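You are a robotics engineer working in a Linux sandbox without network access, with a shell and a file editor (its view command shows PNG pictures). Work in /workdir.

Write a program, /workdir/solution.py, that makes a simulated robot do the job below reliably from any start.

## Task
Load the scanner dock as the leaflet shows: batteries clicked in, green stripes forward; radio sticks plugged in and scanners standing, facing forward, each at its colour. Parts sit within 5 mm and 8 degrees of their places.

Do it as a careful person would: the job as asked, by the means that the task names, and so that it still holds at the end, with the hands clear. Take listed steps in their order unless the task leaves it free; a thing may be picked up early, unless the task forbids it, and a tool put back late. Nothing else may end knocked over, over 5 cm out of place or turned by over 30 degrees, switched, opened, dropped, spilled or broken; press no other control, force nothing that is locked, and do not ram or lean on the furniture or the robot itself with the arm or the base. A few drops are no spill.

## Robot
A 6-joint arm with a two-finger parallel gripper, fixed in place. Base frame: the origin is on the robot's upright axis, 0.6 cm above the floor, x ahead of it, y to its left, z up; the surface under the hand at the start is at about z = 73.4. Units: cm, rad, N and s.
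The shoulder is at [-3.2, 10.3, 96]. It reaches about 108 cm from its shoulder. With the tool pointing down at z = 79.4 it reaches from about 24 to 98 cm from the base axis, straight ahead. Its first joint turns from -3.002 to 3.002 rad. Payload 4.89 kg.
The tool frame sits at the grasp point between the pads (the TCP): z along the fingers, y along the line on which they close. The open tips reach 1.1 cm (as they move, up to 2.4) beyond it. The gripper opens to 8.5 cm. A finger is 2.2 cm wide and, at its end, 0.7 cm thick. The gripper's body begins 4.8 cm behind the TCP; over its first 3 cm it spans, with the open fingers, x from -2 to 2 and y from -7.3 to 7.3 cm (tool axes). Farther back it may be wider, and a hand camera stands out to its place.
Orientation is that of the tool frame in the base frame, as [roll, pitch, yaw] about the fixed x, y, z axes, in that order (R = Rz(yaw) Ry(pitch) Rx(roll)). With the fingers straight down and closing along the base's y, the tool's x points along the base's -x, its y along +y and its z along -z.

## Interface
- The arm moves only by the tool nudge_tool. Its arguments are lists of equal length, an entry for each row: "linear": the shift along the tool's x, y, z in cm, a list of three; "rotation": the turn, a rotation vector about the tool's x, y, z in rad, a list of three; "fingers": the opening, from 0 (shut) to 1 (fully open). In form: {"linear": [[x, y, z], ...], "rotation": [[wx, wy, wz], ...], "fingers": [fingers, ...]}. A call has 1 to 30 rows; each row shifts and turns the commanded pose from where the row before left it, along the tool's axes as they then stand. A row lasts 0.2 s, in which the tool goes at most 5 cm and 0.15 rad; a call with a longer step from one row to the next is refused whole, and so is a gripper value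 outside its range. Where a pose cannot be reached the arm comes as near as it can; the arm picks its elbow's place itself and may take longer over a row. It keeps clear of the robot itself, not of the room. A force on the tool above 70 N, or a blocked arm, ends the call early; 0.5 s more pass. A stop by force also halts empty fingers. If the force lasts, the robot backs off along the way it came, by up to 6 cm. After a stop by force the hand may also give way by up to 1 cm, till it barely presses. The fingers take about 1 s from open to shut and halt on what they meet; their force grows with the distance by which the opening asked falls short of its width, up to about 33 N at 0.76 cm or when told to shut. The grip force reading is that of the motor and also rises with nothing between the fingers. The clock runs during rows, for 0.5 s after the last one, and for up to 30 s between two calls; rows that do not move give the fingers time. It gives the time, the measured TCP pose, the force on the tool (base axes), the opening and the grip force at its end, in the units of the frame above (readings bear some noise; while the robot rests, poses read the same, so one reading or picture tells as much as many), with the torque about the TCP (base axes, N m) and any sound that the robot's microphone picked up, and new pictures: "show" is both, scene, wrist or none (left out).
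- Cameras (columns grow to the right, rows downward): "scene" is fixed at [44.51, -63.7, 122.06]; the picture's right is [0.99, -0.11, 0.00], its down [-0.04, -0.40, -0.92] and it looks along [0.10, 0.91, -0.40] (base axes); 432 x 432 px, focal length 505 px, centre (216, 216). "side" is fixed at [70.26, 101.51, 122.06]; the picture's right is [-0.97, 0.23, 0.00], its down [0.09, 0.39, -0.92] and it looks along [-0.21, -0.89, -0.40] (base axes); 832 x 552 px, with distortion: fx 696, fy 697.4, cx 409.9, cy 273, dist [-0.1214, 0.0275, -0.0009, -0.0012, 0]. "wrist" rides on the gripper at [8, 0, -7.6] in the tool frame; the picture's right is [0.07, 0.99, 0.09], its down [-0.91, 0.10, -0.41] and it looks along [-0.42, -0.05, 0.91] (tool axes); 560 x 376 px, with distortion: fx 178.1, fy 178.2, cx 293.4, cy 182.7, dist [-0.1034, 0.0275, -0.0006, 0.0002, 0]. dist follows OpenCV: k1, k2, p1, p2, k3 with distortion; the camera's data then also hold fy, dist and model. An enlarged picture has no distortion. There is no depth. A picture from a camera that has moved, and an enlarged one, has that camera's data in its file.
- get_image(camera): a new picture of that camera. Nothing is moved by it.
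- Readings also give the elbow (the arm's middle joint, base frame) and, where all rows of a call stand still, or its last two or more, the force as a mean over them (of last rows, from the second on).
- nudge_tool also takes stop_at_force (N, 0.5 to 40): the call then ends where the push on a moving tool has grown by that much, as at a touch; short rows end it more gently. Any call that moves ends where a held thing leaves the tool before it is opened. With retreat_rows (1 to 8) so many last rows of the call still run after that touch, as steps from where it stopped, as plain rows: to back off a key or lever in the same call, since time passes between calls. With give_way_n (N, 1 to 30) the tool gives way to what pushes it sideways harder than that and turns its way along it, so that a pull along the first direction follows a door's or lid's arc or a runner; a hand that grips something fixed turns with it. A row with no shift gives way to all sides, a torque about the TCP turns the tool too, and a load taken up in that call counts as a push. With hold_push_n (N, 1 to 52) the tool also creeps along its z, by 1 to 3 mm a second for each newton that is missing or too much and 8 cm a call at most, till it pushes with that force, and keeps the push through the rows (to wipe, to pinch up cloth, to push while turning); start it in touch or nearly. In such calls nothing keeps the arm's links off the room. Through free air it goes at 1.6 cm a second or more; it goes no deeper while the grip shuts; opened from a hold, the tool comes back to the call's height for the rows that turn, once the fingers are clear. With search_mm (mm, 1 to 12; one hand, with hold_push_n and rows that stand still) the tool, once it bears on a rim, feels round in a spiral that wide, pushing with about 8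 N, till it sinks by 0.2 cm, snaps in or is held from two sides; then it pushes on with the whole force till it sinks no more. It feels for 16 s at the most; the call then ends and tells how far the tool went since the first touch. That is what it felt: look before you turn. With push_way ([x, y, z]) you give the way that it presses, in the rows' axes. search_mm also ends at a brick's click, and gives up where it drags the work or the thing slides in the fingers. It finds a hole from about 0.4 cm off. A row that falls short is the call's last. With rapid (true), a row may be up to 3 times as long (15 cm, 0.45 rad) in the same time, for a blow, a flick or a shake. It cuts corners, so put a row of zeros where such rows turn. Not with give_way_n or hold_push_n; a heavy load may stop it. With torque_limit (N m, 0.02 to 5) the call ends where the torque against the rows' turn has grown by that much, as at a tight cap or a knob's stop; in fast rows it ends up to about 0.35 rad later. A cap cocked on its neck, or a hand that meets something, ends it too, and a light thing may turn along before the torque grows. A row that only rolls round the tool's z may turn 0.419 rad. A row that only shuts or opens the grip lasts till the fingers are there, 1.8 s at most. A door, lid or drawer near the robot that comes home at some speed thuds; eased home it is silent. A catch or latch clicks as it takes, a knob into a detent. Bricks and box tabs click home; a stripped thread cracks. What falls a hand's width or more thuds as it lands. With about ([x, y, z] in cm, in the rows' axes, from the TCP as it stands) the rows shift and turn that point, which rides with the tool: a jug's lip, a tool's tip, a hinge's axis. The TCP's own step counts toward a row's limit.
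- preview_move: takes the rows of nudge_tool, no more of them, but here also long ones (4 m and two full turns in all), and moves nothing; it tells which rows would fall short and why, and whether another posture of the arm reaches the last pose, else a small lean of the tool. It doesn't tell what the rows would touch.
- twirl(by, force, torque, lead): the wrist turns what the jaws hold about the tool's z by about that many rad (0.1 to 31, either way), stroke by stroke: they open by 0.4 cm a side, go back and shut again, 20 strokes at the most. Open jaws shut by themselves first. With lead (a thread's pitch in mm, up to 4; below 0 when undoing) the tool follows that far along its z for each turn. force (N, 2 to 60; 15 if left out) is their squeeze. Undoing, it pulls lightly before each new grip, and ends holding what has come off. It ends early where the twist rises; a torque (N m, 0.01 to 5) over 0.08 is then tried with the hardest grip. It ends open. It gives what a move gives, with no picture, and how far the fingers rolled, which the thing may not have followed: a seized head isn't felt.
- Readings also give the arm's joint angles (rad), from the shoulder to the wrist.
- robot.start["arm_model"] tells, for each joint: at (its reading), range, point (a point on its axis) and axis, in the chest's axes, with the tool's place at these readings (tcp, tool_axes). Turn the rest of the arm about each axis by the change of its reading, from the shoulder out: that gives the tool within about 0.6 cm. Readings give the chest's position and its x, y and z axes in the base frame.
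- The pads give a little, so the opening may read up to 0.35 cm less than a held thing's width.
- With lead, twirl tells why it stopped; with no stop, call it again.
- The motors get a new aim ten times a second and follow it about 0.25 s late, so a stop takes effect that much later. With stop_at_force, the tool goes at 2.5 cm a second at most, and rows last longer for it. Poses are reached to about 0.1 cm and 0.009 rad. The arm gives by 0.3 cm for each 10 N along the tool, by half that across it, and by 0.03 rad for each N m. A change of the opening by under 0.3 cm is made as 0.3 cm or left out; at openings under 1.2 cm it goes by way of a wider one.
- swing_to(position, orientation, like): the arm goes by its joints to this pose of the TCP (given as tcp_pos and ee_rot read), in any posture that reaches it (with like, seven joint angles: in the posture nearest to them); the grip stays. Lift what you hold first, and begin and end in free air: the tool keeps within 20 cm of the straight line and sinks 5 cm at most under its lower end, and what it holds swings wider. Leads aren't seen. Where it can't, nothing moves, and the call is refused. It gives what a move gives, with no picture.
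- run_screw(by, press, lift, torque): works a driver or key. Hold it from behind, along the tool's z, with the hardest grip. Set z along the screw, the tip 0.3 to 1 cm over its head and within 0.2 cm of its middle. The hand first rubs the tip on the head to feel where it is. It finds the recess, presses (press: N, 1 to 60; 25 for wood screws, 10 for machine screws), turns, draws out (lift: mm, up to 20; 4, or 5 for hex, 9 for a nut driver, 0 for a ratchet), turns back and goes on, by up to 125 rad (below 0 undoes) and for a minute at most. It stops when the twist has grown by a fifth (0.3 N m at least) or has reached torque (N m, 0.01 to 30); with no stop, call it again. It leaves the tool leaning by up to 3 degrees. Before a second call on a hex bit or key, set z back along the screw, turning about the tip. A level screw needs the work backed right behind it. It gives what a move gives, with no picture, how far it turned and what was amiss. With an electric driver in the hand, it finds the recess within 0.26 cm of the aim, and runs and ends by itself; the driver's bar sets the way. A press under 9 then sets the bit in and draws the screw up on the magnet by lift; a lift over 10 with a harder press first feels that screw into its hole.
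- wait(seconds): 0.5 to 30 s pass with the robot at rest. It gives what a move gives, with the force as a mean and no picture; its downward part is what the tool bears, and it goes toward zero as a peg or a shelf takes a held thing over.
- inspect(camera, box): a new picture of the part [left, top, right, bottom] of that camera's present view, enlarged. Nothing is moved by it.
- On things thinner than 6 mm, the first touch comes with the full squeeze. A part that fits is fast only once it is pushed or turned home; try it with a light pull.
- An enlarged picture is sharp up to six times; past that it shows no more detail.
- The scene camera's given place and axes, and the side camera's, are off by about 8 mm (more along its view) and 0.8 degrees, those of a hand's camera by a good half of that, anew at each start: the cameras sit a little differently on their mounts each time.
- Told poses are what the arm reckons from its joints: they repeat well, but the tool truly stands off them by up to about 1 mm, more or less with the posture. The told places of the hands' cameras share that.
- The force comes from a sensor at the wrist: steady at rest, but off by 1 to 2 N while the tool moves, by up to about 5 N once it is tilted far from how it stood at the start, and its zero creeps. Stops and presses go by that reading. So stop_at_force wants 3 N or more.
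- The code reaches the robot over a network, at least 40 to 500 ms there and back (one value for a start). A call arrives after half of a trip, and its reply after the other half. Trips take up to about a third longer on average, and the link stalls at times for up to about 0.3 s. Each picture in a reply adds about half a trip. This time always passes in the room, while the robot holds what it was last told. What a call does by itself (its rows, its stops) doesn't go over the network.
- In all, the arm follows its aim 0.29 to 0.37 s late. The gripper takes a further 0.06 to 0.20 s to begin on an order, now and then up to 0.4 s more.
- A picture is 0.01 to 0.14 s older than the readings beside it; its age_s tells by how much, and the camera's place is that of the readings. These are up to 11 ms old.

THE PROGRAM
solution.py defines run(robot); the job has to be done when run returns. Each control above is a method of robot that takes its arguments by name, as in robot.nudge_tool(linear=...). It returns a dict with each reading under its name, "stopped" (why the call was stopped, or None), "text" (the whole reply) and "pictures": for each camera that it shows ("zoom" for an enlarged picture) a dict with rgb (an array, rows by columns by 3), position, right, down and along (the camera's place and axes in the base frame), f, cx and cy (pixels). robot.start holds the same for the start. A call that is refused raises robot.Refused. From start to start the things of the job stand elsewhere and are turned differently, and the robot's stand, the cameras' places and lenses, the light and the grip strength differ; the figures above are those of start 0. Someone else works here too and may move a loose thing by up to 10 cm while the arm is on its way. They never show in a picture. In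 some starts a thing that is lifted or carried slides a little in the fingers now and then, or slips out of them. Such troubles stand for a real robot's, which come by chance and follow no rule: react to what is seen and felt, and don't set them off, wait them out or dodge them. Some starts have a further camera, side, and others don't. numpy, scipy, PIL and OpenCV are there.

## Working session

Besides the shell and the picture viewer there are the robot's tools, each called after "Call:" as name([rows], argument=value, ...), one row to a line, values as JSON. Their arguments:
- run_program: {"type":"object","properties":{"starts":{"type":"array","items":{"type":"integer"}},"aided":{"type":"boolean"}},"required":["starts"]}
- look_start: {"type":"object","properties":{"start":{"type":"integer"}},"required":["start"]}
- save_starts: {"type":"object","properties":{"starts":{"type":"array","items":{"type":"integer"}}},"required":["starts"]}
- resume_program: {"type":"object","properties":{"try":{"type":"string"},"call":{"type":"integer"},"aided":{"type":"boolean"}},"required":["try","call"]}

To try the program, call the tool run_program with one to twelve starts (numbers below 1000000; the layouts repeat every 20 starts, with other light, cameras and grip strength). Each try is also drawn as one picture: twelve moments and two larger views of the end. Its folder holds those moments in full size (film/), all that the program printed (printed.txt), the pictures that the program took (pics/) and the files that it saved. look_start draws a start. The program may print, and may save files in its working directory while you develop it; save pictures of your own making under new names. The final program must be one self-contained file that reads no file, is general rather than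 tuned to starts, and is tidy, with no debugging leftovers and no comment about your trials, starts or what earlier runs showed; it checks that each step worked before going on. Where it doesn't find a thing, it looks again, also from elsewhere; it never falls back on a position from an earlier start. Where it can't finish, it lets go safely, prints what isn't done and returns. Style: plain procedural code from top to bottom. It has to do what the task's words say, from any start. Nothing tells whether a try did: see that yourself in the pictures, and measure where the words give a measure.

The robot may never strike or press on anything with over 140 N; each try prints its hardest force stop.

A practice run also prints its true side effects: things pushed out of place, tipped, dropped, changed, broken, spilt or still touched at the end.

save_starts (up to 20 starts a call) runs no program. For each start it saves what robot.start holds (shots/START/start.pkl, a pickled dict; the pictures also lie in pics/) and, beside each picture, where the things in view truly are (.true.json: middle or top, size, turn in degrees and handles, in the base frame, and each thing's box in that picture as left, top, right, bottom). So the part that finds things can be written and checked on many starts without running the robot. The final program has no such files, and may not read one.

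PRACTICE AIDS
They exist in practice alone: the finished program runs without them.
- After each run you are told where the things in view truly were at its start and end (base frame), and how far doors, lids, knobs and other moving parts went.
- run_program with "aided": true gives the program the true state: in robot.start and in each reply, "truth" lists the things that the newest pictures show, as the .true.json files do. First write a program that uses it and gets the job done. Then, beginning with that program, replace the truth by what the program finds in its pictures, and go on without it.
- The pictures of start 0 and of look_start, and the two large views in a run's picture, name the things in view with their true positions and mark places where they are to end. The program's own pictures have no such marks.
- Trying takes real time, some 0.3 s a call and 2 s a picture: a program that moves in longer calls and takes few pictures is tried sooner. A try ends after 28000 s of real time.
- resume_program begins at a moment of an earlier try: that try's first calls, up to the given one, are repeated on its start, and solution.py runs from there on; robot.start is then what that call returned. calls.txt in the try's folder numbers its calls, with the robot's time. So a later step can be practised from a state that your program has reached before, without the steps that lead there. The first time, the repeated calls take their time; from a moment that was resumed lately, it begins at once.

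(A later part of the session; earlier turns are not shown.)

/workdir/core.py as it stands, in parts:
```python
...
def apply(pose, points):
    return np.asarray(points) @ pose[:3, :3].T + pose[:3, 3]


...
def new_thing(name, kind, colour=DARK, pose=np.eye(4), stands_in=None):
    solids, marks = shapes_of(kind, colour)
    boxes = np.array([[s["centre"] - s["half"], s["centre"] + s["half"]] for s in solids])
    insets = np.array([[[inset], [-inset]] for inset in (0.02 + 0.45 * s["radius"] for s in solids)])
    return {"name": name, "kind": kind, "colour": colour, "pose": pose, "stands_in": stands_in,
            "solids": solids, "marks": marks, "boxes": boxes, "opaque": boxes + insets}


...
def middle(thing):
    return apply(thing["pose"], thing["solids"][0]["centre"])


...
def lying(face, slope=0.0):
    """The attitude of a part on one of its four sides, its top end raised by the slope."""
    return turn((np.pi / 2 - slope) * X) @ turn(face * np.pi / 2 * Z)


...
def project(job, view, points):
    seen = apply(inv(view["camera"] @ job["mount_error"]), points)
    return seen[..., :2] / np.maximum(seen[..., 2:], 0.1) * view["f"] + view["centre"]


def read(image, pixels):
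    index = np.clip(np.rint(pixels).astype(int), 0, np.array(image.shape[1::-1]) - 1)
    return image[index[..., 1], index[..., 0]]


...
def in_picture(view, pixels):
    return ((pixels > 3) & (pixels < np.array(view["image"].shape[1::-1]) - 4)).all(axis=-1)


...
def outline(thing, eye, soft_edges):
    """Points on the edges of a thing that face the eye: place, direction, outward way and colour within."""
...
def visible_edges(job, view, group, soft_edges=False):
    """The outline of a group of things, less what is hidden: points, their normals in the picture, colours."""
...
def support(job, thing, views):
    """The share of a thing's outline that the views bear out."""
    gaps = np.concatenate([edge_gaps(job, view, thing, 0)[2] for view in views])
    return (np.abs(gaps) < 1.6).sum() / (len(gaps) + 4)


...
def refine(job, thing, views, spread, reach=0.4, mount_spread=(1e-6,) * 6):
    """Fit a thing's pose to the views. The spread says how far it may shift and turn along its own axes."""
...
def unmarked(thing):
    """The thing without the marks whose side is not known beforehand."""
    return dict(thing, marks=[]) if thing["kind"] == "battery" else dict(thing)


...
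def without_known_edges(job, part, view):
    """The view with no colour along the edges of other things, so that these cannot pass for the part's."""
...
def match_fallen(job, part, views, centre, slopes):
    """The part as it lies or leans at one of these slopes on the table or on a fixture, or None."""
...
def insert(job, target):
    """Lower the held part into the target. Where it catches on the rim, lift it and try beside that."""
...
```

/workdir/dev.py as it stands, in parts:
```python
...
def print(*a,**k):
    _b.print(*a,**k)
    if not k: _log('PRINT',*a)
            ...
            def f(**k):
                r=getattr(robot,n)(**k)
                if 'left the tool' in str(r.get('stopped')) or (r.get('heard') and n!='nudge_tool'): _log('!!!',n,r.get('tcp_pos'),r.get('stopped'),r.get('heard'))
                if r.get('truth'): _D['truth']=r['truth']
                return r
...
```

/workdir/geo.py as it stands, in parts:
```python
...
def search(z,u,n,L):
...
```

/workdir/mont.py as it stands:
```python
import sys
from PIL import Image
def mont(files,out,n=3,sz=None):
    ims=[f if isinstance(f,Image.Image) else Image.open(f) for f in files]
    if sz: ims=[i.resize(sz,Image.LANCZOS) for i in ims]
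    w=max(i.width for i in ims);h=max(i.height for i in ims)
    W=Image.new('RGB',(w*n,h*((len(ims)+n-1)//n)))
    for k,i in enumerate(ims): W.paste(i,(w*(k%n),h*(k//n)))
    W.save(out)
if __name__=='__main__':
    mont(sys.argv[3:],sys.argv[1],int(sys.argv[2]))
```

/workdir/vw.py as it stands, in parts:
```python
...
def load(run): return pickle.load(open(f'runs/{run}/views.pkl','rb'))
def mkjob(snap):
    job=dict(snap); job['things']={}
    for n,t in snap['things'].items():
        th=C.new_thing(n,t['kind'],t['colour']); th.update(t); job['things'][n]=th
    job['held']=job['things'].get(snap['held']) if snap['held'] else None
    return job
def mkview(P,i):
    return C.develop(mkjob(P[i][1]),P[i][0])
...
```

Call:
run_program(starts=[15,6,3,4,9,10], aided=true)

```text
start 15: the program ran to its end; ended at 455 s after 279 calls; force stops 0; side effects: none; picture: runs/023_start15/film.png
truly, at the start (base frame, cm): scanner dock middle [77.1, -25.7, 76.7], turned 76.0 degrees; yellow stocktake scanner middle [100.6, -1.8, 82.0], turned -118.0 degrees; blue stocktake scanner middle [96.1, -10.3, 82.0], turned -119.0 degrees; scanner battery middle [66.3, -49.2, 77.3], turned 38.0 degrees; scanner battery middle [62.0, -52.5, 77.3], turned -142.0 degrees; scanner battery middle [57.7, -55.8, 77.3], turned -144.0 degrees; yellow radio stick middle [61.1, -45.6, 76.5], turned 38.0 degrees; blue radio stick middle [55.6, -49.9, 76.5], turned 38.0 degrees; battery holder middle [60.2, -50.2, 74.7], turned -142.0 degrees
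truly, at the end (base frame, cm): scanner dock middle [77.1, -25.7, 76.7], turned 76.0 degrees; yellow stocktake scanner middle [73.9, -37.7, 84.6], turned 75.0 degrees; blue stocktake scanner middle [80.2, -13.7, 84.6], turned 76.0 degrees; scanner battery middle [75.4, -19.7, 79.9], turned 76.0 degrees; scanner battery middle [74.0, -25.0, 79.9], turned 76.0 degrees; scanner battery middle [72.7, -30.2, 79.9], turned 76.0 degrees; yellow radio stick middle [79.3, -32.0, 78.2], turned -14.0 degrees; blue radio stick middle [82.0, -21.3, 78.2], turned 166.0 degrees; battery holder middle [60.2, -50.2, 74.7], turned -142.0 degrees; scanner dock leaflet middle [98.5, -44.8, 86.7], turned -128.0 degrees
All parts are seated in the dock.

start 6: the program ran to its end; ended at 459 s after 272 calls; force stops 0; side effects: none; picture: runs/023_start6/film.png
truly, at the start (base frame, cm): scanner dock middle [65.0, -35.5, 76.6], turned 34.0 degrees; yellow stocktake scanner middle [84.2, -21.2, 81.8], turned -114.0 degrees; blue stocktake scanner middle [88.1, -12.4, 81.8], turned -114.0 degrees; scanner battery middle [47.5, -57.8, 77.2], turned 49.0 degrees; scanner battery middle [44.0, -61.8, 77.2], turned -131.0 degrees; scanner battery middle [40.4, -65.9, 77.2], turned 49.0 degrees; yellow radio stick middle [37.2, -60.5, 76.3], turned 49.0 degrees; blue radio stick middle [41.8, -55.2, 76.3], turned 49.0 degrees; battery holder middle [41.7, -59.9, 74.6], turned -131.0 degrees
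truly, at the end (base frame, cm): scanner dock middle [65.0, -35.5, 76.6], turned 34.0 degrees; yellow stocktake scanner middle [54.7, -42.5, 84.4], turned 35.0 degrees; blue stocktake scanner middle [75.2, -28.4, 84.4], turned 34.0 degrees; scanner battery middle [58.7, -36.0, 79.8], turned 34.0 degrees; scanner battery middle [67.6, -29.9, 79.8], turned 34.0 degrees; scanner battery middle [63.2, -32.9, 79.8], turned 34.0 degrees; yellow radio stick middle [62.5, -41.6, 78.0], turned 124.0 degrees; blue radio stick middle [71.6, -35.4, 78.0], turned 124.0 degrees; scanner dock leaflet middle [83.2, -53.9, 86.5], turned -135.0 degrees; scanner holder middle [88.0, -17.7, 75.0], turned -114.0 degrees; battery holder middle [41.7, -59.9, 74.6], turned -131.0 degrees
All parts are seated in the dock.

start 3: the program ran to its end; ended at 515 s after 267 calls; force stops 0; side effects: none; picture: runs/023_start3/film.png
truly, at the start (base frame, cm): scanner dock middle [69.3, 12.9, 77.7], turned -78.0 degrees; yellow stocktake scanner middle [72.3, 38.6, 82.9], turned -97.0 degrees; blue stocktake scanner middle [73.5, 48.1, 82.9], turned -97.0 degrees; scanner battery middle [71.5, -12.1, 78.3], turned 101.0 degrees; scanner battery middle [72.2, -17.4, 78.3], turned -83.0 degrees; scanner battery middle [72.9, -22.8, 78.3], turned 97.0 degrees; yellow radio stick middle [66.7, -21.7, 77.4], turned 97.0 degrees; blue radio stick middle [65.8, -14.7, 77.4], turned 97.0 degrees; battery holder middle [69.2, -17.8, 75.7], turned -83.0 degrees
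truly, at the end (base frame, cm): scanner dock middle [69.3, 12.9, 77.7], turned -78.0 degrees; yellow stocktake scanner middle [66.9, 25.1, 85.5], turned -78.0 degrees; blue stocktake scanner middle [72.1, 0.9, 85.5], turned -78.0 degrees; scanner battery middle [71.3, 18.9, 80.9], turned -78.0 degrees; scanner battery middle [73.6, 8.3, 80.9], turned -78.0 degrees; scanner battery middle [72.4, 13.6, 80.9], turned -78.0 degrees; yellow radio stick middle [64.6, 17.5, 79.1], turned -168.0 degrees; blue radio stick middle [67.0, 6.8, 79.1], turned -168.0 degrees; scanner dock leaflet middle [93.1, 1.9, 87.7], turned -89.0 degrees; battery holder middle [69.2, -17.8, 75.7], turned -83.0 degrees
All parts are seated in the dock.

start 4: the program ran to its end; ended at 430 s after 267 calls; force stops 0; side effects: none; picture: runs/023_start4/film.png
truly, at the start (base frame, cm): scanner dock middle [70.2, -30.0, 78.1], turned -140.0 degrees; yellow stocktake scanner middle [89.4, -11.3, 83.4], turned -92.0 degrees; blue stocktake scanner middle [89.8, -1.7, 83.4], turned -92.0 degrees; scanner battery middle [54.0, -51.3, 78.7], turned 42.0 degrees; scanner battery middle [50.0, -54.9, 78.7], turned -138.0 degrees; scanner battery middle [46.0, -58.5, 78.7], turned 42.0 degrees; yellow radio stick middle [48.6, -48.1, 77.9], turned 43.0 degrees; blue radio stick middle [43.4, -52.8, 77.9], turned 43.0 degrees; scanner holder middle [91.6, -6.5, 76.5], turned -92.0 degrees
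truly, at the end (base frame, cm): scanner dock middle [70.2, -30.0, 78.1], turned -140.0 degrees; yellow stocktake scanner middle [79.7, -22.1, 86.0], turned -140.0 degrees; blue stocktake scanner middle [60.8, -38.2, 86.0], turned -139.0 degrees; scanner battery middle [76.4, -29.0, 81.3], turned -140.0 degrees; scanner battery middle [68.1, -36.0, 81.3], turned -140.0 degrees; scanner battery middle [72.3, -32.5, 81.3], turned -140.0 degrees; yellow radio stick middle [72.0, -23.7, 79.6], turned 130.0 degrees; blue radio stick middle [63.7, -30.9, 79.6], turned 130.0 degrees; scanner dock leaflet middle [84.8, -48.8, 88.1], turned -134.0 degrees; battery holder middle [48.0, -52.7, 76.1], turned -138.0 degrees
All parts are seated in the dock.

start 9: the program ran to its end; ended at 419 s after 281 calls; force stops 0; side effects: none; picture: runs/023_start9/film.png
truly, at the start (base frame, cm): scanner dock middle [76.1, -34.5, 76.5], turned -125.0 degrees; yellow stocktake scanner middle [100.5, -6.7, 81.8], turned -145.0 degrees; blue stocktake scanner middle [92.6, -12.3, 81.8], turned -145.0 degrees; scanner battery middle [59.6, -52.9, 77.1], turned 56.0 degrees; scanner battery middle [56.6, -57.4, 77.1], turned -124.0 degrees; scanner battery middle [53.5, -61.8, 77.1], turned 56.0 degrees; yellow radio stick middle [49.6, -56.9, 76.3], turned 59.0 degrees; blue radio stick middle [53.6, -51.1, 76.3], turned -121.0 degrees
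truly, at the end (base frame, cm): scanner dock middle [76.1, -34.5, 76.5], turned -125.0 degrees; yellow stocktake scanner middle [83.4, -24.4, 84.4], turned -125.0 degrees; blue stocktake scanner middle [69.1, -44.9, 84.4], turned -125.0 degrees; scanner battery middle [81.8, -31.9, 79.7], turned -125.0 degrees; scanner battery middle [75.6, -40.8, 79.7], turned -125.0 degrees; scanner battery middle [78.7, -36.4, 79.7], turned -125.0 degrees; yellow radio stick middle [76.3, -28.0, 78.0], turned 145.0 degrees; blue radio stick middle [70.0, -37.0, 78.0], turned -35.0 degrees; scanner dock leaflet middle [95.1, -50.0, 86.5], turned -141.0 degrees; battery holder middle [54.1, -55.7, 74.5], turned -124.0 degrees
yellow scanner: the fingers did not close on it properly
All parts are seated in the dock.

start 10: the program ran to its end; ended at 719 s after 362 calls; force stops 0; side effects: none; picture: runs/023_start10/film.png
truly, at the start (base frame, cm): scanner dock middle [62.7, 30.3, 76.8], turned -107.0 degrees; yellow stocktake scanner middle [63.4, 69.3, 82.0], turned -95.0 degrees; blue stocktake scanner middle [62.6, 59.7, 82.0], turned -95.0 degrees; scanner battery middle [61.5, 5.8, 77.4], turned 100.0 degrees; scanner battery middle [62.5, 0.5, 77.4], turned -80.0 degrees; scanner battery middle [63.4, -4.8, 77.4], turned -82.0 degrees; yellow radio stick middle [55.9, 2.8, 76.5], turned -76.0 degrees; blue radio stick middle [57.2, -4.0, 76.5], turned 105.0 degrees
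truly, at the end (base frame, cm): scanner dock middle [62.7, 30.3, 76.8], turned -107.0 degrees; yellow stocktake scanner middle [66.4, 42.1, 84.6], turned -107.0 degrees; blue stocktake scanner middle [59.2, 18.5, 84.6], turned -107.0 degrees; scanner battery middle [58.5, 29.7, 77.7], turned 39.0 degrees; scanner battery middle [67.3, 34.6, 80.0], turned -107.0 degrees; scanner battery middle [65.7, 29.4, 80.0], turned -106.0 degrees; yellow radio stick middle [60.8, 36.6, 78.3], turned -17.0 degrees; blue radio stick middle [57.6, 26.1, 78.4], turned 164.0 degrees; scanner dock leaflet middle [87.4, 23.9, 86.8], turned -85.0 degrees; battery holder middle [59.5, -0.1, 74.8], turned -80.0 degrees
battery 1: it slipped out of the fingers
could not find the battery 1
Not done: battery 1
```

```bash
cd /workdir && python summ.py 023; grep -n -B8 -A6 "did not close" runs/023_start9/out.txt | cut -c1-220; grep -n "plan" runs/023_start{6,15}/out.txt | cut -c1-170
```

```text
== runs/023_start3
   blue stick |(0.01,-0.02)T0.68 9:0.53 18:0.03*
   yellow stick |(-0.05,-0.02)T0.67 9:0.65 18:0.43 27:-0.05*
 513.6 PRINT All parts are seated in the dock.
== runs/023_start4
  71.8 examine battery 1 True True pic14 sup[0.82, 0.88] [ 54.1  -51.27  78.5 ] yaw 42.0 tilt 0.8 ERR [ 0.1   0.03 -0.2 ] yaw -0.0 truetilt 0 seat 20.97 3.113
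   yellow stick |(-0.04,0.06)T1.04 9:1.01 18:0.83 27:0.32*
   blue stick |(-0.01,0.03)T0.72 9:0.72 18:0.49 27:0.01*
 342.8 examine blue scanner True True pic54 sup[0.97] [89.74 -1.66 83.19] yaw -92.3 tilt 0.2 ERR [-0.06  0.04 -0.21] yaw -0.3 truetilt 0 seat 48.28 0.827
 381.0 examine blue scanner True True pic61 sup[0.81] [ 60.86 -38.25  85.79] yaw -139.4 tilt 0.4 ERR [ 0.06 -0.05 -0.21] yaw -0.4 truetilt 0 seat 0.12 0.009
 389.0 examine yellow scanner True True pic63 sup[0.96] [ 89.37 -11.25  83.19] yaw -92.3 tilt 0.2 ERR [-0.03  0.05 -0.21] yaw -0.3 truetilt 0 seat 16.38 0.828
 425.5 examine yellow scanner True True pic70 sup[0.79] [ 79.75 -22.    85.77] yaw -139.9 tilt 0.4 ERR [ 0.05  0.1  -0.23] yaw 0.1 truetilt 0 seat 0.15 0.008
 429.6 PRINT All parts are seated in the dock.
== runs/023_start6
   blue stick |(0.,-0.04)T0.74 9:0.64 18:0.45 27:-0.09*
   yellow stick |(-0.05,-0.03)T0.79 9:0.68 18:0.59 27:-0.11*
   yellow scanner |(0.,0.02)T2.78 6:2.69 12:2.07 |(0.02,0.08)T-0.01
 458.7 PRINT All parts are seated in the dock.
== runs/023_start9
 204.9 examine battery 3 True True pic33 sup[0.75, 0.84] [ 78.64 -36.32  79.92] yaw -124.9 tilt 0.1 ERR [-0.06  0.08  0.22] yaw 0.1 truetilt 0 seat 0.25 0.002
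   blue stick |(-0.02,-0.01)T0.57 9:0.43 18:-0.10*
   yellow stick |(-0.01,-0.01)T0.82 9:0.72 18:0.49 27:0.03*
 364.9 PRINT yellow scanner: the fingers did not close on it properly
 418.9 PRINT All parts are seated in the dock.
== runs/023_start10
 125.5 PRINT battery 1: it slipped out of the fingers
 128.9 examine battery 1 False True pic22 sup[0.15, '..', 0.57] [63.42 34.52 76.88] yaw -113.2 tilt 0.3 ERR [ 4.92  4.92 -0.82] yaw -152.2 truetilt 90 seat 5.03 0.112
 134.1 fallen 2 0.77 pic24 sup[0.83, '..', 0.85] [80.95 47.13 77.04] yaw -145.7 tilt 7.1 ERR [22.45 17.53 -0.66] yaw 175.3 truetilt 90 cpu 27
 155.4 examine battery 1 False True pic26 sup[0.03, '..', 0.15] [80.95 47.13 77.04] yaw -145.7 tilt 7.1 ERR [22.45 17.53 -0.66] yaw 175.3 truetilt 90 seat 19.03 0.694
 155.4 fallen 7 0.78 pic26 sup[0.57, '..', 0.84] [82.6  48.06 77.05] yaw 24.2 tilt 52.9 ERR [24.1  18.46 -0.65] yaw -14.8 truetilt 90 cpu 76
 194.1 examine battery 1 False True pic28 sup[0.05, '..', 0.11] [82.6  48.06 77.05] yaw 24.2 tilt 52.9 ERR [24.1  18.46 -0.65] yaw -14.8 truetilt 90 seat 22.97 2.369
 204.6 fallen 2 0.74 pic30 sup[0.0, '..', 0.27] None cpu 87
 204.6 fallen 7 0.76 pic30 sup[0.12, '..', 0.73] [63.5  36.18 79.68] yaw -69.5 tilt 50.1 ERR [5.   6.58 1.98] yaw -108.5 truetilt 90 cpu 122
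 241.4 examine battery 1 False True pic32 sup[0.1, '..', 0.4] [63.5  36.18 79.68] yaw -69.5 tilt 50.1 ERR [5.   6.58 1.98] yaw -108.5 truetilt 90 seat 4.13 1.078
 247.4 fallen 2 0.72 pic34 sup[0.0, '..', 0.67] [57.07 31.71 80.08] yaw 38.7 tilt 5.9 ERR [-1.43  2.11  2.38] yaw -0.3 truetilt 90 cpu 133
 262.9 examine battery 1 False True pic36 sup[0.3, '..', 0.57] [57.07 31.71 80.08] yaw 38.7 tilt 5.9 ERR [-1.43  2.11  2.38] yaw -0.3 truetilt 90 seat 8.96 2.542
 262.9 fallen 7 0.72 pic36 sup[0.0, '..', 0.66] [57.06 31.71 80.08] yaw 38.5 tilt 174.1 ERR [-1.44  2.11  2.38] yaw -0.5 truetilt 90 cpu 169
 295.9 examine battery 1 False True pic38 sup[0.33, '..', 0.41] [57.06 31.71 80.08] yaw 38.5 tilt 174.1 ERR [-1.44  2.11  2.38] yaw -0.5 truetilt 90 seat 11.15 3.048
 302.8 fallen 2 0.62 pic40 sup[0.71, '..', 0.86] [92.02 23.35 77.95] yaw 105.6 tilt 9.3 ERR [33.52 -6.25  0.25] yaw 66.6 truetilt 90 cpu 187
 329.0 examine battery 1 False True pic42 sup[0.09, '..', 0.35] [92.02 23.35 77.95] yaw 105.6 tilt 9.3 ERR [33.52 -6.25  0.25] yaw 66.6 truetilt 90 seat 27.30 2.578
 329.0 fallen 7 0.7 pic42 sup[0.0, '..', 0.85] [92.63 23.26 77.34] yaw 116.0 tilt 36.3 ERR [34.13 -6.34 -0.36] yaw 77.0 truetilt 90 cpu 257
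 372.1 examine battery 1 False True pic44 sup[0.03, '..', 0.38] [92.63 23.26 77.34] yaw 116.0 tilt 36.3 ERR [34.13 -6.34 -0.36] yaw 77.0 truetilt 90 seat 27.73 2.421
 382.1 fallen 2 0.65 pic46 sup[0.12, '..', 0.4] None cpu 269
 382.1 fallen 7 0.73 pic46 sup[0.31, '..', 0.65] [65.37 64.38 79.81] yaw -2.3 tilt 50.6 ERR [ 6.87 34.78  2.11] yaw -41.3 truetilt 90 cpu 312
 426.8 examine battery 1 False True pic48 sup[0.12, '..', 0.22] [65.37 64.38 79.81] yaw -2.3 tilt 50.6 ERR [ 6.87 34.78  2.11] yaw -41.3 truetilt 90 seat 32.43 1.946
 426.8 PRINT could not find the battery 1
 536.8 examine yellow stick True True pic66 sup[0.96] [55.98  2.82 76.69] yaw -76.6 tilt 0.7 ERR [0.08 0.02 0.19] yaw -0.6 truetilt 0 seat 34.23 1.044
   yellow stick |(-0.07,-0.02)T0.87 9:0.77 18:0.54 27:-0.01*
 584.9 examine blue stick True True pic74 sup[0.93] [57.17 -4.05 76.7 ] yaw -75.1 tilt 0.2 ERR [-0.03 -0.05  0.2 ] yaw 179.9 truetilt 0 seat 30.21 1.017
   blue stick |(-0.04,-0.01)T2.08 9:2.08 18:2.07 |(0.07,-0.05)T0.96 9:0.77 18:0.59 27:0.27*
 719.1 PRINT Not done: battery 1
== runs/023_start15
   blue stick |(-0.03,0.01)T0.67 9:0.58 18:0.39 27:-0.11*
   yellow stick |(-0.02,0.02)T0.80 9:0.68 18:0.49 27:-0.00*
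   blue scanner |(0.02,-0.)T2.59 6:1.65 |(-0.04,0.)T-0.03
 455.1 PRINT All parts are seated in the dock.
61- 315.0    grip pic53 sup[0.84, '..', 0.85] [-1.370e+00  1.000e-02  1.371e+01] [-0.5  0.1] [ 92.76 -12.18  86.77] yaw -144.7 tilt 0.3 ERR [ 0.06  0.02 -0.03] yaw 0.3 truetilt 0
62- 325.5    grip pic55 sup[0.79, '..', 0.91] [-1.420e+00 -1.000e-02  1.374e+01] [-0.4  0.2] [ 69.16 -44.85  90.69] yaw -124.6 tilt 0.2 ERR [ 0.06  0.05 -0.01] yaw 0.4 truetilt 0
63- 325.5    hover pic56 sup[0.71] [ 76.13 -34.52  76.52] yaw -124.9 tilt 0.0 ERR [ 0.03 -0.02  0.02] yaw 0.1 truetilt 0
64- 334.7       rows {'stop_at_force': 5} [69.65, -45.14, 90.14] [-1.0, 0.2, 0.3] 5.39 ['TOUCH'] [-0.07  0.04] h=-0.01
65- 334.7    inserted False h=-0.01
66- 341.8 examine blue scanner True True pic58 sup[0.88] [ 69.14 -44.8   84.36] yaw -124.5 tilt 0.1 ERR [ 0.04 -0.   -0.04] yaw 0.5 truetilt 0 seat 0.03 0.007
67- 349.1 examine yellow scanner True True pic60 sup[0.96] [100.5   -6.69  81.76] yaw -144.7 tilt 0.1 ERR [-0.    0.01 -0.04] yaw 0.3 truetilt 0 seat 24.13 0.346
68- 349.1    plan pitch -30 width 5.4 open 7.8 dock [-12.4   2.2   3.2] [[4.0, 0.8, 0.4, 0.0], [21.2, 0.1, 0.1, 0.0]]
69: 364.9 PRINT yellow scanner: the fingers did not close on it properly
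70- 373.0 examine yellow scanner True True pic63 sup[0.96, 0.95] [100.47  -6.69  81.76] yaw -144.5 tilt 0.1 ERR [-0.03  0.01 -0.04] yaw 0.5 truetilt 0 seat 24.11 0.343
71- 373.0    plan pitch -30 width 5.4 open 7.8 dock [-12.4   2.2   3.2] [[4.1, 0.8, 0.4, 0.0], [21.2, 0.1, 0.1, 0.0]]
72- 386.9    picked pic64 sup[0.96] 5.81 [ 5.05 -0.   12.85] [-28.6   0. ]
73- 386.9    grip pic65 sup[0.88, '..', 0.88] [ 5.07 -0.05 12.85] [-28.6   0.2] [100.51  -6.68  86.73] yaw -144.4 tilt 0.1 ERR [0.01 0.02 0.03] yaw -0.4 truetilt 0
74- 396.7    grip pic67 sup[0.88, '..', 0.84] [ 5.06 -0.06 12.82] [-28.7   0.3] [ 83.39 -24.47  90.78] yaw -124.9 tilt 0.1 ERR [-0.01  0.03 -0.02] yaw 0.1 truetilt 0
75- 396.7    hover pic68 sup[0.88] [ 76.13 -34.54  76.53] yaw -124.9 tilt 0.0 ERR [ 0.03 -0.04  0.03] yaw 0.1 truetilt 0
runs/023_start6/out.txt:10:  75.2    plan pitch 0 width 2.0 open 4.4 dock [-5.4  3.2  3.2] [[21.0, 1.2, 0.0, 0.0], [28.2, 1.7, 0.0, 0.0]]
runs/023_start6/out.txt:21: 129.8    plan pitch 0 width 2.0 open 4.4 dock [5.4 3.2 3.2] [[19.5, 1.1, 0.0, 0.0], [23.5, -1.2, 0.0, 0.0]]
runs/023_start6/out.txt:32: 186.4    plan pitch 0 width 2.0 open 4.4 dock [0.  3.2 3.2] [[18.1, 1.0, 0.0, 0.0], [26.0, 1.8, 0.0, 0.0]]
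runs/023_start6/out.txt:43: 242.4    plan pitch 0 width 1.1 open 3.5 dock [ 5.5 -3.6  2.3] [[26.2, 1.1, 0.0, 0.0], [17.8, 0.3, 0.0, 0.0]]
runs/023_start6/out.txt:54: 297.6    plan pitch 0 width 1.1 open 3.5 dock [-5.5 -3.6  2.3] [[24.3, 1.0, 0.0, 0.0], [22.2, 0.1, 0.0, 0.0]]
runs/023_start6/out.txt:65: 346.5    plan pitch 45 width 3.4 open 5.8 dock [-12.4   2.2   3.2] [[12.1, 1.2, 0.7, 0.0], [19.3, -1.1, 0.6, 0.0]]
runs/023_start6/out.txt:77: 411.1    plan pitch 0 width 5.4 open 7.8 dock [12.4  2.2  3.2] [[7.1, 0.1, 0.0, 0.0], [16.0, -2.7, 0.0, 0.0]]
runs/023_start15/out.txt:8:  77.5    plan pitch 0 width 2.0 open 4.4 dock [-5.4  3.2  3.2] [[16.0, -1.6, 0.0, 0.0], [18.8, 1.2, 0.0, 0.0]]
runs/023_start15/out.txt:19: 133.9    plan pitch 0 width 2.0 open 4.4 dock [0.  3.2 3.2] [[15.5, -1.6, 0.0, 0.0], [19.5, 1.3, 0.0, 0.0]]
runs/023_start15/out.txt:29: 190.6    plan pitch 0 width 2.0 open 4.4 dock [5.4 3.2 3.2] [[14.9, 1.6, 0.0, 0.0], [19.9, 1.4, 0.0, 0.0]]
runs/023_start15/out.txt:40: 235.7    plan pitch 0 width 1.1 open 3.5 dock [ 5.5 -3.6  2.3] [[22.2, 1.5, 0.0, 0.0], [13.4, -0.2, 0.0, 0.0]]
runs/023_start15/out.txt:51: 297.5    plan pitch 0 width 1.1 open 3.5 dock [-5.5 -3.6  2.3] [[20.8, -1.5, 0.0, 0.0], [12.4, -0.3, 0.0, 0.0]]
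runs/023_start15/out.txt:62: 344.6    plan pitch 15 width 5.4 open 7.8 dock [12.4  2.2  3.2] [[7.1, -2.9, 0.1, 0.0], [7.2, -0.1, 0.0, 0.0]]
runs/023_start15/out.txt:73: 401.2    plan pitch -15 width 5.4 open 7.8 dock [-12.4   2.2   3.2] [[2.1, 0.3, 0.1, 0.0], [6.3, 2.8, 0.1, 0.0]]
```

```bash
cd /workdir && sed -n 1,45p runs/023_start10/out.txt | cut -c1-220; cat vw.py
```

```text
   3.8 find dock False [0.17] pic0 sup[] 
  14.1 find dock True [0.75, 0.73] pic2 sup[0.91, 0.95] [62.67 30.55 76.43] yaw -106.8 tilt 0.0 ERR [-0.03  0.25 -0.37] yaw 0.2 truetilt 0
  33.5 calib True pic7 sup[0.95, 0.95] [-0.32  0.32 -0.39] [0.0042 0.0047 0.0031] [62.67 30.33 76.88] yaw -106.8 tilt 0.0 ERR [-0.03  0.03  0.08] yaw 0.2 truetilt 0
  39.0 find tray False [0.3, None] pic8 sup[] 
  48.0 find holder True [0.71, 0.38, 0.73, 0.37] pic9 sup[0.86, 0.82] [65.   64.33 75.28] yaw -94.6 tilt 0.0 ERR [0.   0.03 0.08] yaw 0.4 truetilt 0
  56.6 find tray False [0.25, None] pic10 sup[] 
  63.0 find tray False [0.28, 0.58] pic11 sup[0.0] 
  72.9 find tray False [None, None] pic12 sup[] 
  78.1 find tray False [None, None] pic13 sup[] 
  83.1 find tray False [None, None] pic14 sup[] 
  90.9 find tray False [0.41, 0.21] pic15 sup[0.46] 
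  99.5 find tray True [0.78, 0.47, 0.85, 0.53] pic17 sup[0.89, 0.93] [ 5.941e+01 -6.000e-02  7.488e+01] yaw -79.6 tilt 0.0 ERR [-0.09  0.04  0.08] yaw 0.4 truetilt 0
 106.5 examine battery 1 True True pic19 sup[0.92, 0.89] [61.56  5.76 77.51] yaw 100.5 tilt 0.6 ERR [ 0.06 -0.04  0.11] yaw 0.5 truetilt 0 seat 18.84 2.666
 106.5    plan pitch 0 width 2.0 open 4.4 dock [-5.4  3.2  3.2] [[36.9, 1.2, 0.0, 0.0], [21.6, -1.0, 0.0, 0.0]]
 116.4    picked pic20 sup[0.9] 1.99 [-0.   -0.    6.07] [0.1 0. ]
 117.5 !!! nudge_tool [63.43, 34.54, 93.11] stopped in row 21: the held thing left the tool; the commanded pose is now the measured one None
 125.5 PRINT battery 1: it slipped out of the fingers
 128.9 examine battery 1 False True pic22 sup[0.15, '..', 0.57] [63.42 34.52 76.88] yaw -113.2 tilt 0.3 ERR [ 4.92  4.92 -0.82] yaw -152.2 truetilt 90 seat 5.03 0.112
 134.1 fallen 2 0.77 pic24 sup[0.83, '..', 0.85] [80.95 47.13 77.04] yaw -145.7 tilt 7.1 ERR [22.45 17.53 -0.66] yaw 175.3 truetilt 90 cpu 27
 155.4 examine battery 1 False True pic26 sup[0.03, '..', 0.15] [80.95 47.13 77.04] yaw -145.7 tilt 7.1 ERR [22.45 17.53 -0.66] yaw 175.3 truetilt 90 seat 19.03 0.694
 155.4 fallen 7 0.78 pic26 sup[0.57, '..', 0.84] [82.6  48.06 77.05] yaw 24.2 tilt 52.9 ERR [24.1  18.46 -0.65] yaw -14.8 truetilt 90 cpu 76
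 194.1 examine battery 1 False True pic28 sup[0.05, '..', 0.11] [82.6  48.06 77.05] yaw 24.2 tilt 52.9 ERR [24.1  18.46 -0.65] yaw -14.8 truetilt 90 seat 22.97 2.369
 204.6 fallen 2 0.74 pic30 sup[0.0, '..', 0.27] None cpu 87
 204.6 fallen 7 0.76 pic30 sup[0.12, '..', 0.73] [63.5  36.18 79.68] yaw -69.5 tilt 50.1 ERR [5.   6.58 1.98] yaw -108.5 truetilt 90 cpu 122
 241.4 examine battery 1 False True pic32 sup[0.1, '..', 0.4] [63.5  36.18 79.68] yaw -69.5 tilt 50.1 ERR [5.   6.58 1.98] yaw -108.5 truetilt 90 seat 4.13 1.078
 247.4 fallen 2 0.72 pic34 sup[0.0, '..', 0.67] [57.07 31.71 80.08] yaw 38.7 tilt 5.9 ERR [-1.43  2.11  2.38] yaw -0.3 truetilt 90 cpu 133
 262.9 examine battery 1 False True pic36 sup[0.3, '..', 0.57] [57.07 31.71 80.08] yaw 38.7 tilt 5.9 ERR [-1.43  2.11  2.38] yaw -0.3 truetilt 90 seat 8.96 2.542
 262.9 fallen 7 0.72 pic36 sup[0.0, '..', 0.66] [57.06 31.71 80.08] yaw 38.5 tilt 174.1 ERR [-1.44  2.11  2.38] yaw -0.5 truetilt 90 cpu 169
 295.9 examine battery 1 False True pic38 sup[0.33, '..', 0.41] [57.06 31.71 80.08] yaw 38.5 tilt 174.1 ERR [-1.44  2.11  2.38] yaw -0.5 truetilt 90 seat 11.15 3.048
 302.8 fallen 2 0.62 pic40 sup[0.71, '..', 0.86] [92.02 23.35 77.95] yaw 105.6 tilt 9.3 ERR [33.52 -6.25  0.25] yaw 66.6 truetilt 90 cpu 187
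 329.0 examine battery 1 False True pic42 sup[0.09, '..', 0.35] [92.02 23.35 77.95] yaw 105.6 tilt 9.3 ERR [33.52 -6.25  0.25] yaw 66.6 truetilt 90 seat 27.30 2.578
 329.0 fallen 7 0.7 pic42 sup[0.0, '..', 0.85] [92.63 23.26 77.34] yaw 116.0 tilt 36.3 ERR [34.13 -6.34 -0.36] yaw 77.0 truetilt 90 cpu 257
 372.1 examine battery 1 False True pic44 sup[0.03, '..', 0.38] [92.63 23.26 77.34] yaw 116.0 tilt 36.3 ERR [34.13 -6.34 -0.36] yaw 77.0 truetilt 90 seat 27.73 2.421
 382.1 fallen 2 0.65 pic46 sup[0.12, '..', 0.4] None cpu 269
 382.1 fallen 7 0.73 pic46 sup[0.31, '..', 0.65] [65.37 64.38 79.81] yaw -2.3 tilt 50.6 ERR [ 6.87 34.78  2.11] yaw -41.3 truetilt 90 cpu 312
 426.8 examine battery 1 False True pic48 sup[0.12, '..', 0.22] [65.37 64.38 79.81] yaw -2.3 tilt 50.6 ERR [ 6.87 34.78  2.11] yaw -41.3 truetilt 90 seat 32.43 1.946
 426.8 PRINT could not find the battery 1
 437.5 examine battery 2 True True pic50 sup[0.88, 0.92] [62.51  0.46 77.54] yaw -79.8 tilt 0.1 ERR [ 0.01 -0.04  0.14] yaw 0.2 truetilt 0 seat 23.98 0.472
 437.5    plan pitch 0 width 2.0 open 4.4 dock [-5.4  3.2  3.2] [[35.9, -2.0, 0.0, 0.0], [21.6, -1.0, 0.0, 0.0]]
 451.9    picked pic51 sup[0.85] 1.99 [ 0.01 -0.    6.08] [0.2 0. ]
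 459.5    grip pic53 sup[0.93] [ 0.02 -0.    6.03] [0.2 0. ] [63.42 35.77 85.79] yaw -106.9 tilt 0.3 ERR [ 0.02 -0.03  0.19] yaw 0.1 truetilt 0
 459.5    hover pic54 sup[0.9] [62.64 30.35 76.91] yaw -106.8 tilt 0.0 ERR [-0.06  0.05  0.11] yaw 0.2 truetilt 0
 465.6       rows {'stop_at_force': 5} [67.3, 34.58, 84.48] [1.3, -0.2, -0.4] 1.99 ['TOUCH'] [ 0.04 -0.04] h=1.65
 467.1       rows {'hold_push_n': 9} [67.29, 34.61, 83.86] [2.2, -1.2, 2.8] 1.99 [] [ 0.02 -0.04] h=1.03
 468.6       rows {'hold_push_n': 18} [67.29, 34.61, 83.58] [-0.7, -2.5, 15.6] 1.99 [] [ 0.01 -0.04] h=0.75
# offline viewer for views.pkl
import pickle, sys, numpy as np, cv2, importlib
from PIL import Image
import core as C
from mont import mont
def load(run): return pickle.load(open(f'runs/{run}/views.pkl','rb'))
def mkjob(snap):
    job=dict(snap); job['things']={}
    for n,t in snap['things'].items():
        th=C.new_thing(n,t['kind'],t['colour']); th.update(t); job['things'][n]=th
    job['held']=job['things'].get(snap['held']) if snap['held'] else None
    return job
def mkview(P,i):
    return C.develop(mkjob(P[i][1]),P[i][0])
def overlay(job,view,rgb,things,label=''):
    im=np.ascontiguousarray(rgb).copy()
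    for th in things:
        pts,nr,gaps=C.edge_gaps(job,view,th,0)
        if len(pts)==0: continue
        px=C.project(job,view,pts)
        for p,g in zip(px,gaps):
            col=(255,0,0) if np.isnan(g) else (0,255,0) if abs(g)<1.6 else (255,0,255)
            cv2.circle(im,(int(round(p[0])),int(round(p[1]))),1,col,-1)
    cv2.putText(im,label,(4,16),cv2.FONT_HERSHEY_SIMPLEX,0.5,(255,0,0),1)
    return Image.fromarray(im)
if __name__=='__main__':
    P=load(sys.argv[1]); ims=[]
    for a in sys.argv[2:]:
        i,*j=map(int,a.split(':')); j=j[0] if j else min(i+1,len(P)-1)
        if j<0: ims.append(overlay(None,None,P[i][0]['rgb'],[],str(i))); continue
        job=mkjob(P[j][1]); ims.append(overlay(job,mkview(P,i),P[i][0]['rgb'],job['things'].values(),str(i)))
    mont(ims,'v.png',min(len(ims),2 if len(ims)<=4 else 3))
```

```bash
cd /workdir && python vw.py 023_start10 23:25 24:25 33:35 34:35 35:35 36:36
```

```text
(no output)
```

View /workdir/v.png

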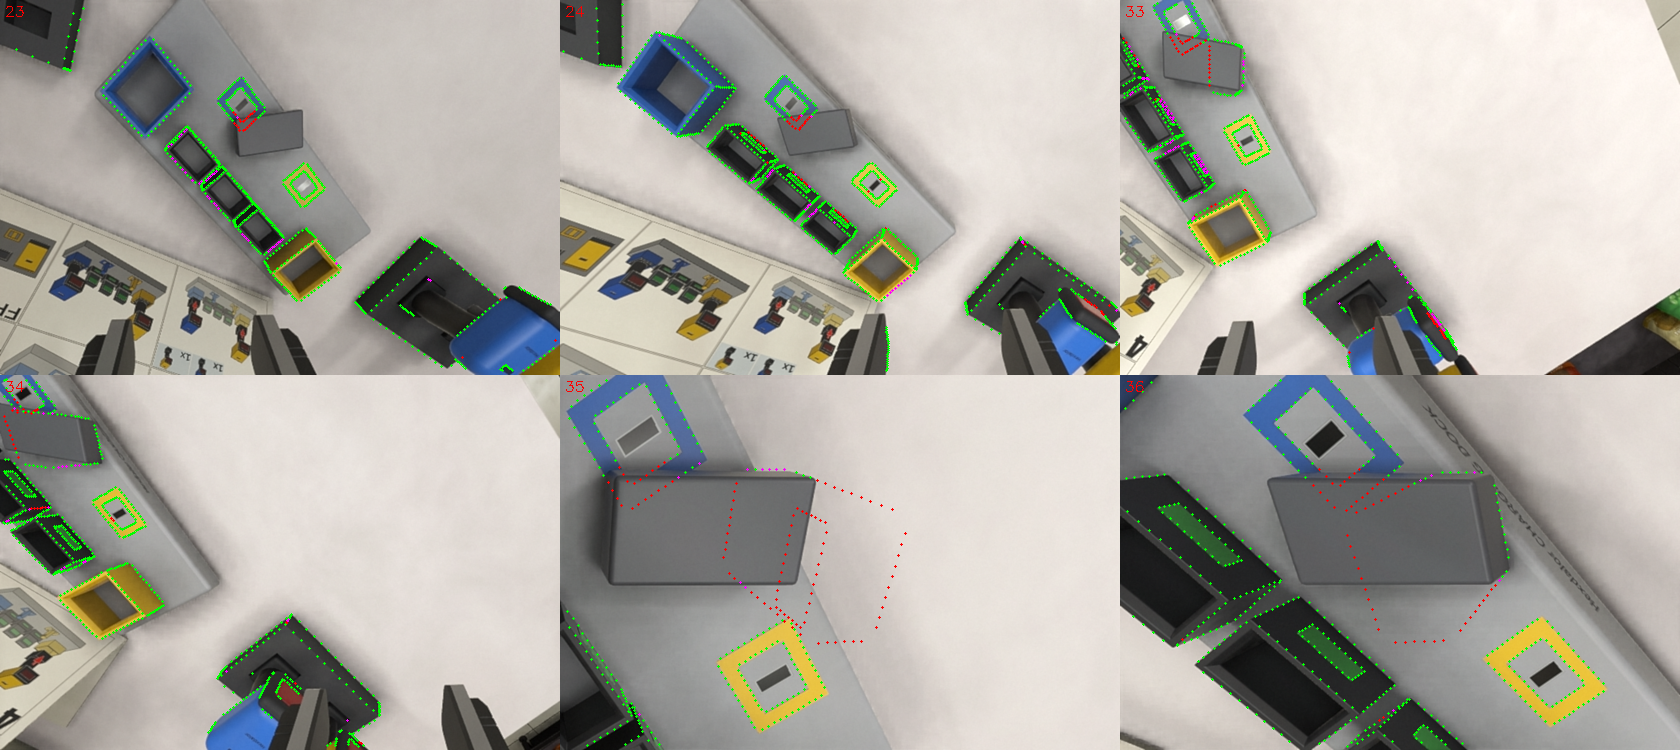

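```bash
cd /workdir && cat > chk7.py <<'E'
from vw import *
import time
run,i=sys.argv[1],int(sys.argv[2]); name=sys.argv[3]
P=load(run); job=mkjob(P[i][1]); part=job['things'][name]
views=[mkview(P,i-1),mkview(P,i)]
views=[C.without_known_edges(job,part,v) for v in views]
centre=np.append(C.middle(part)[:2],job['table']+1.3)
bf=C.best_fit
def best_fit(job,trials,views,spread,reach):
    fits=[]
    for t in trials:
        m0=C.middle(t); s=C.refine(job,t,views,spread,reach); fits.append((s,t))
        print(np.round(m0,1),'->',np.round(C.middle(t),1),'tilt %.0f sup %.2f'%(np.degrees(np.arccos(t['pose'][2,2])),s),[len(C.visible_edges(job,v,[t])[0]) for v in views])
    return max(fits,key=lambda f:f[0],default=(0,None))
C.best_fit=best_fit
print([ (t['centre'],t['tilt']) for t in P[i][2] if 'battery' in t['name']])
r=C.match_fallen(job,part,views,centre,(0,90))
E
python chk7.py 023_start10 24 "battery 1"
```

```text
[([58.5, 29.6, 77.7], 90), ([62.5, 0.5, 77.4], 0), ([63.4, -4.8, 77.4], 0)]
[78.6 46.1 76.9] -> [79.2 45.5 77.4] tilt 10 sup 0.83 [7, 18]
[78.6 46.1 76.9] -> [79.2 45.5 77.4] tilt 10 sup 0.83 [7, 18]
[78.6 46.1 76.9] -> [79.2 45.5 77.4] tilt 10 sup 0.83 [7, 18]
[78.6 46.1 76.9] -> [79.2 45.5 77.4] tilt 10 sup 0.83 [7, 18]
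[78.6 45.7 76.9] -> [78.9 45.1 77.1] tilt 11 sup 0.60 [10, 16]
[78.6 45.7 76.9] -> [78.9 45.1 77.1] tilt 11 sup 0.60 [10, 16]
[78.6 45.7 76.9] -> [78.9 45.1 77.1] tilt 11 sup 0.60 [10, 16]
[78.6 45.7 76.9] -> [78.9 45.1 77.1] tilt 11 sup 0.60 [10, 16]
[78.6 46.9 76.9] -> [78.7 46.9 76.9] tilt 2 sup 0.07 [7, 29]
[78.6 46.9 76.9] -> [78.7 46.9 76.9] tilt 2 sup 0.07 [7, 29]
[78.6 46.9 76.9] -> [78.7 46.9 76.9] tilt 2 sup 0.07 [7, 29]
[78.6 46.9 76.9] -> [78.7 46.9 76.9] tilt 2 sup 0.07 [7, 29]
[81.4 45.7 75.4] -> [81.4 45.7 75.4] tilt 90 sup 0.29 [3, 0]
[81.4 45.7 75.4] -> [81.4 45.7 75.4] tilt 90 sup 0.29 [3, 0]
[83.  48.1 75.4] -> [82.8 47.8 75.1] tilt 94 sup 0.84 [0, 21]
[83.  48.1 75.4] -> [82.8 47.8 75.1] tilt 86 sup 0.84 [0, 21]
[79.  46.9 76.9] -> [79.1 46.7 76.9] tilt 4 sup 0.16 [0, 28]
[79.  46.9 76.9] -> [79.1 46.7 76.9] tilt 4 sup 0.16 [0, 28]
[79.  46.9 76.9] -> [79.1 46.7 76.9] tilt 4 sup 0.16 [0, 28]
[79.  46.9 76.9] -> [79.1 46.7 76.9] tilt 4 sup 0.16 [0, 28]
[80.6 47.3 76.9] -> [81.  47.1 77. ] tilt 7 sup 0.85 [0, 22]
[80.6 47.3 76.9] -> [81.  47.1 77. ] tilt 7 sup 0.85 [0, 22]
[80.6 47.3 76.9] -> [81.  47.1 77. ] tilt 7 sup 0.85 [0, 22]
[80.6 47.3 76.9] -> [81.  47.1 77. ] tilt 7 sup 0.85 [0, 22]
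[79.8 47.3 76.9] -> [80.  47.4 77.1] tilt 1 sup 0.03 [0, 28]
```

```bash
cd /workdir && grep -c fallen runs/*/out.txt | grep -v ":0"; grep -h -A0 "fallen 2" runs/*/out.txt | wc -l; ls runs; nproc; free -g | head -2; du -sh runs
```

```text
runs/015_start39/out.txt:3
runs/016_start23/out.txt:9
runs/017_start14/out.txt:1
runs/017_start15/out.txt:1
runs/017_start19/out.txt:1
runs/023_start10/out.txt:10
31
002_start3
003_start3
004_start3
005_start3
006_start0
006_start1
006_start2
006_start4
006_start5
006_start9
007_start10
007_start11
007_start12
007_start13
007_start14
007_start16
007_start17
007_start18
007_start19
007_start6
007_start7
007_start8
008_start3
009_start3
010_start3
011_start3
012_start15
012_start4
012_start6
012_start9
014_start20
014_start21
014_start26
014_start34
014_start35
014_start39
015_start39
016_start23
017_start0
017_start1
017_start14
017_start15
017_start19
017_start6
018_start14
018_start15
018_start2
018_start5
018_start7
018_start8
019_start15
020_start15
021_start15
022_start15
023_start10
023_start15
023_start3
023_start4
023_start6
023_start9
2
               total        used        free      shared  buff/cache   available
Mem:               3           0           3           0           0           3
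2.4G	runs
```

```bash
cd /workdir && cat > fallset.py <<'E'
from vw import *
import glob,re,os
TN={'yellow stick':'yellow radio stick','blue stick':'blue radio stick','yellow scanner':'yellow stocktake scanner','blue scanner':'blue stocktake scanner'}
S=pickle.load(open('fallset.pkl','rb')) if os.path.exists('fallset.pkl') else []
done={s[0] for s in S}
for f in sorted(glob.glob('runs/*/out.txt')):
    run=f.split('/')[1]; L=open(f).read().split('\n')
    if run in done or not any('fallen' in l for l in L): continue
    P=load(run)
    for l in L:
        m=re.search(r'examine (\w+ \w+)',l)
        if m: name=m.group(1)
        m=re.search(r'fallen [23] \S+ pic(\d+)',l)
        if m:
            i=int(m.group(1)); job=mkjob(P[i][1])
            ts=[t for k in range(i-3,min(i+3,len(P))) for t in P[k][2] if t['name']==TN.get(name,'scanner battery')]
            if name.startswith('battery'):
                ts=[t for t in ts if all(np.linalg.norm(C.middle(o)-t['centre'])>1 for o in job['things'].values() if o['kind']=='battery' and o['name']!=name)]
            S.append((run,i,name,[(P[k][0],P[k][1]) for k in (i-1,i)],ts[0] if ts else None))
pickle.dump(S,open('fallset.pkl','wb'))
print(len(S))
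E
cat > chk7.py <<'E'
from vw import *
import time
S=pickle.load(open('fallset.pkl','rb'))
TC={'stick':(0,0,2.45),'battery':(0,0,3.3),'scanner':(0,-2.08,7.95)}
for run,i,name,P,t in S:
    if len(sys.argv)>1 and not any(a in f'{run}:{i} {name}' for a in sys.argv[1:]): continue
    job=mkjob(P[1][1]); part=job['things'][name]
    for th in job['things'].values(): th.update({k:v for k,v in C.new_thing('',th['kind'],th['colour']).items() if k in('boxes','opaque')})
    views=[mkview(P,0),mkview(P,1)]
    cs=[v['camera'][:3,3]+v['camera'][:3,2]*(job['table']+1.3-v['camera'][2,3])/v['camera'][2,2] for v in views]
    cs=[]
    for v in views:
        d=v['camera'][:3,:3]@np.append((np.array(v['image'].shape[1::-1])/2-v['centre'])/v['f'],1)
        cs.append(v['camera'][:3,3]+d*(job['table']+1.3-v['camera'][2,3])/d[2])
    centre=np.mean(cs,axis=0)
    vis=[bool(C.in_picture(v,C.project(job,v,np.array(t['centre'])))) for v in views] if t else None
    views=[C.without_known_edges(job,part,v) for v in views]
    print(run,i,name,t and (t['centre'],t['tilt']),'off %.0f'%np.linalg.norm(centre-t['centre']) if t else '',vis)
    for slopes in C.SLOPES:
        t0=time.time(); r=C.match_fallen(job,part,views,centre,slopes)
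        errs=[np.linalg.norm(C.apply(x['pose'],TC[part['kind']])-t['centre']) if t else 99 for x in r]
        print('    %.0fs'%(time.time()-t0),['err %.1f tilt %.0f ev %.2f'%(e,np.degrees(np.arccos(x['pose'][2,2])),C.support(job,x,views,C.DOUBT)) for e,x in zip(errs,r)],flush=True)
        if (errs and min(errs)<1) or not vis or not any(vis): break
E
python fallset.py; python - <<'E'
import pickle
for run,i,name,P,t in pickle.load(open('/workdir/fallset.pkl','rb')): print(run,i,name,t and (t['centre'],t['tilt']))
import sys; sys.path.insert(0,'/workdir')
import core as C, numpy as np
for k in ('battery','stick','scanner'):
    t=C.unmarked(C.new_thing('',k,1)); 
    for f in (0,1):
        t['pose']=C.lying(f)
        print(k,len(C.outline(t,np.array([8,5,40.]),True)),len(C.outline(t,np.array([8,5,40.]),False)))
E
```

```text
16
015_start39 35 battery 3 ([50.1, -21.6, 74.2], 90)
015_start39 58 blue stick ([72.2, -29.7, 77.4], 90)
016_start23 36 battery 3 ([66.0, 11.8, 78.9], 90)
016_start23 55 blue stick ([70.5, -4.7, 75.7], 90)
016_start23 64 yellow stick ([59.2, 10.9, 75.3], 90)
016_start23 87 yellow scanner ([46.2, 36.6, 82.6], 179)
016_start23 91 yellow scanner ([46.2, 36.6, 82.6], 179)
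016_start23 120 blue scanner ([83.5, 5.5, 78.7], 86)
017_start14 87 blue stick ([74.4, -30.9, 79.1], 90)
017_start15 24 battery 3 ([78.7, -31.4, 77.6], 90)
017_start19 53 blue stick ([72.4, -30.2, 77.6], 90)
023_start10 24 battery 1 ([58.5, 29.6, 77.7], 90)
023_start10 30 battery 1 ([58.5, 29.6, 77.7], 90)
023_start10 34 battery 1 ([58.5, 29.6, 77.7], 90)
023_start10 40 battery 1 ([58.5, 29.6, 77.7], 90)
023_start10 46 battery 1 ([58.5, 29.6, 77.7], 90)
battery 84 56
battery 84 56
stick 121 88
stick 99 66
scanner 255 170
scanner 255 170
```

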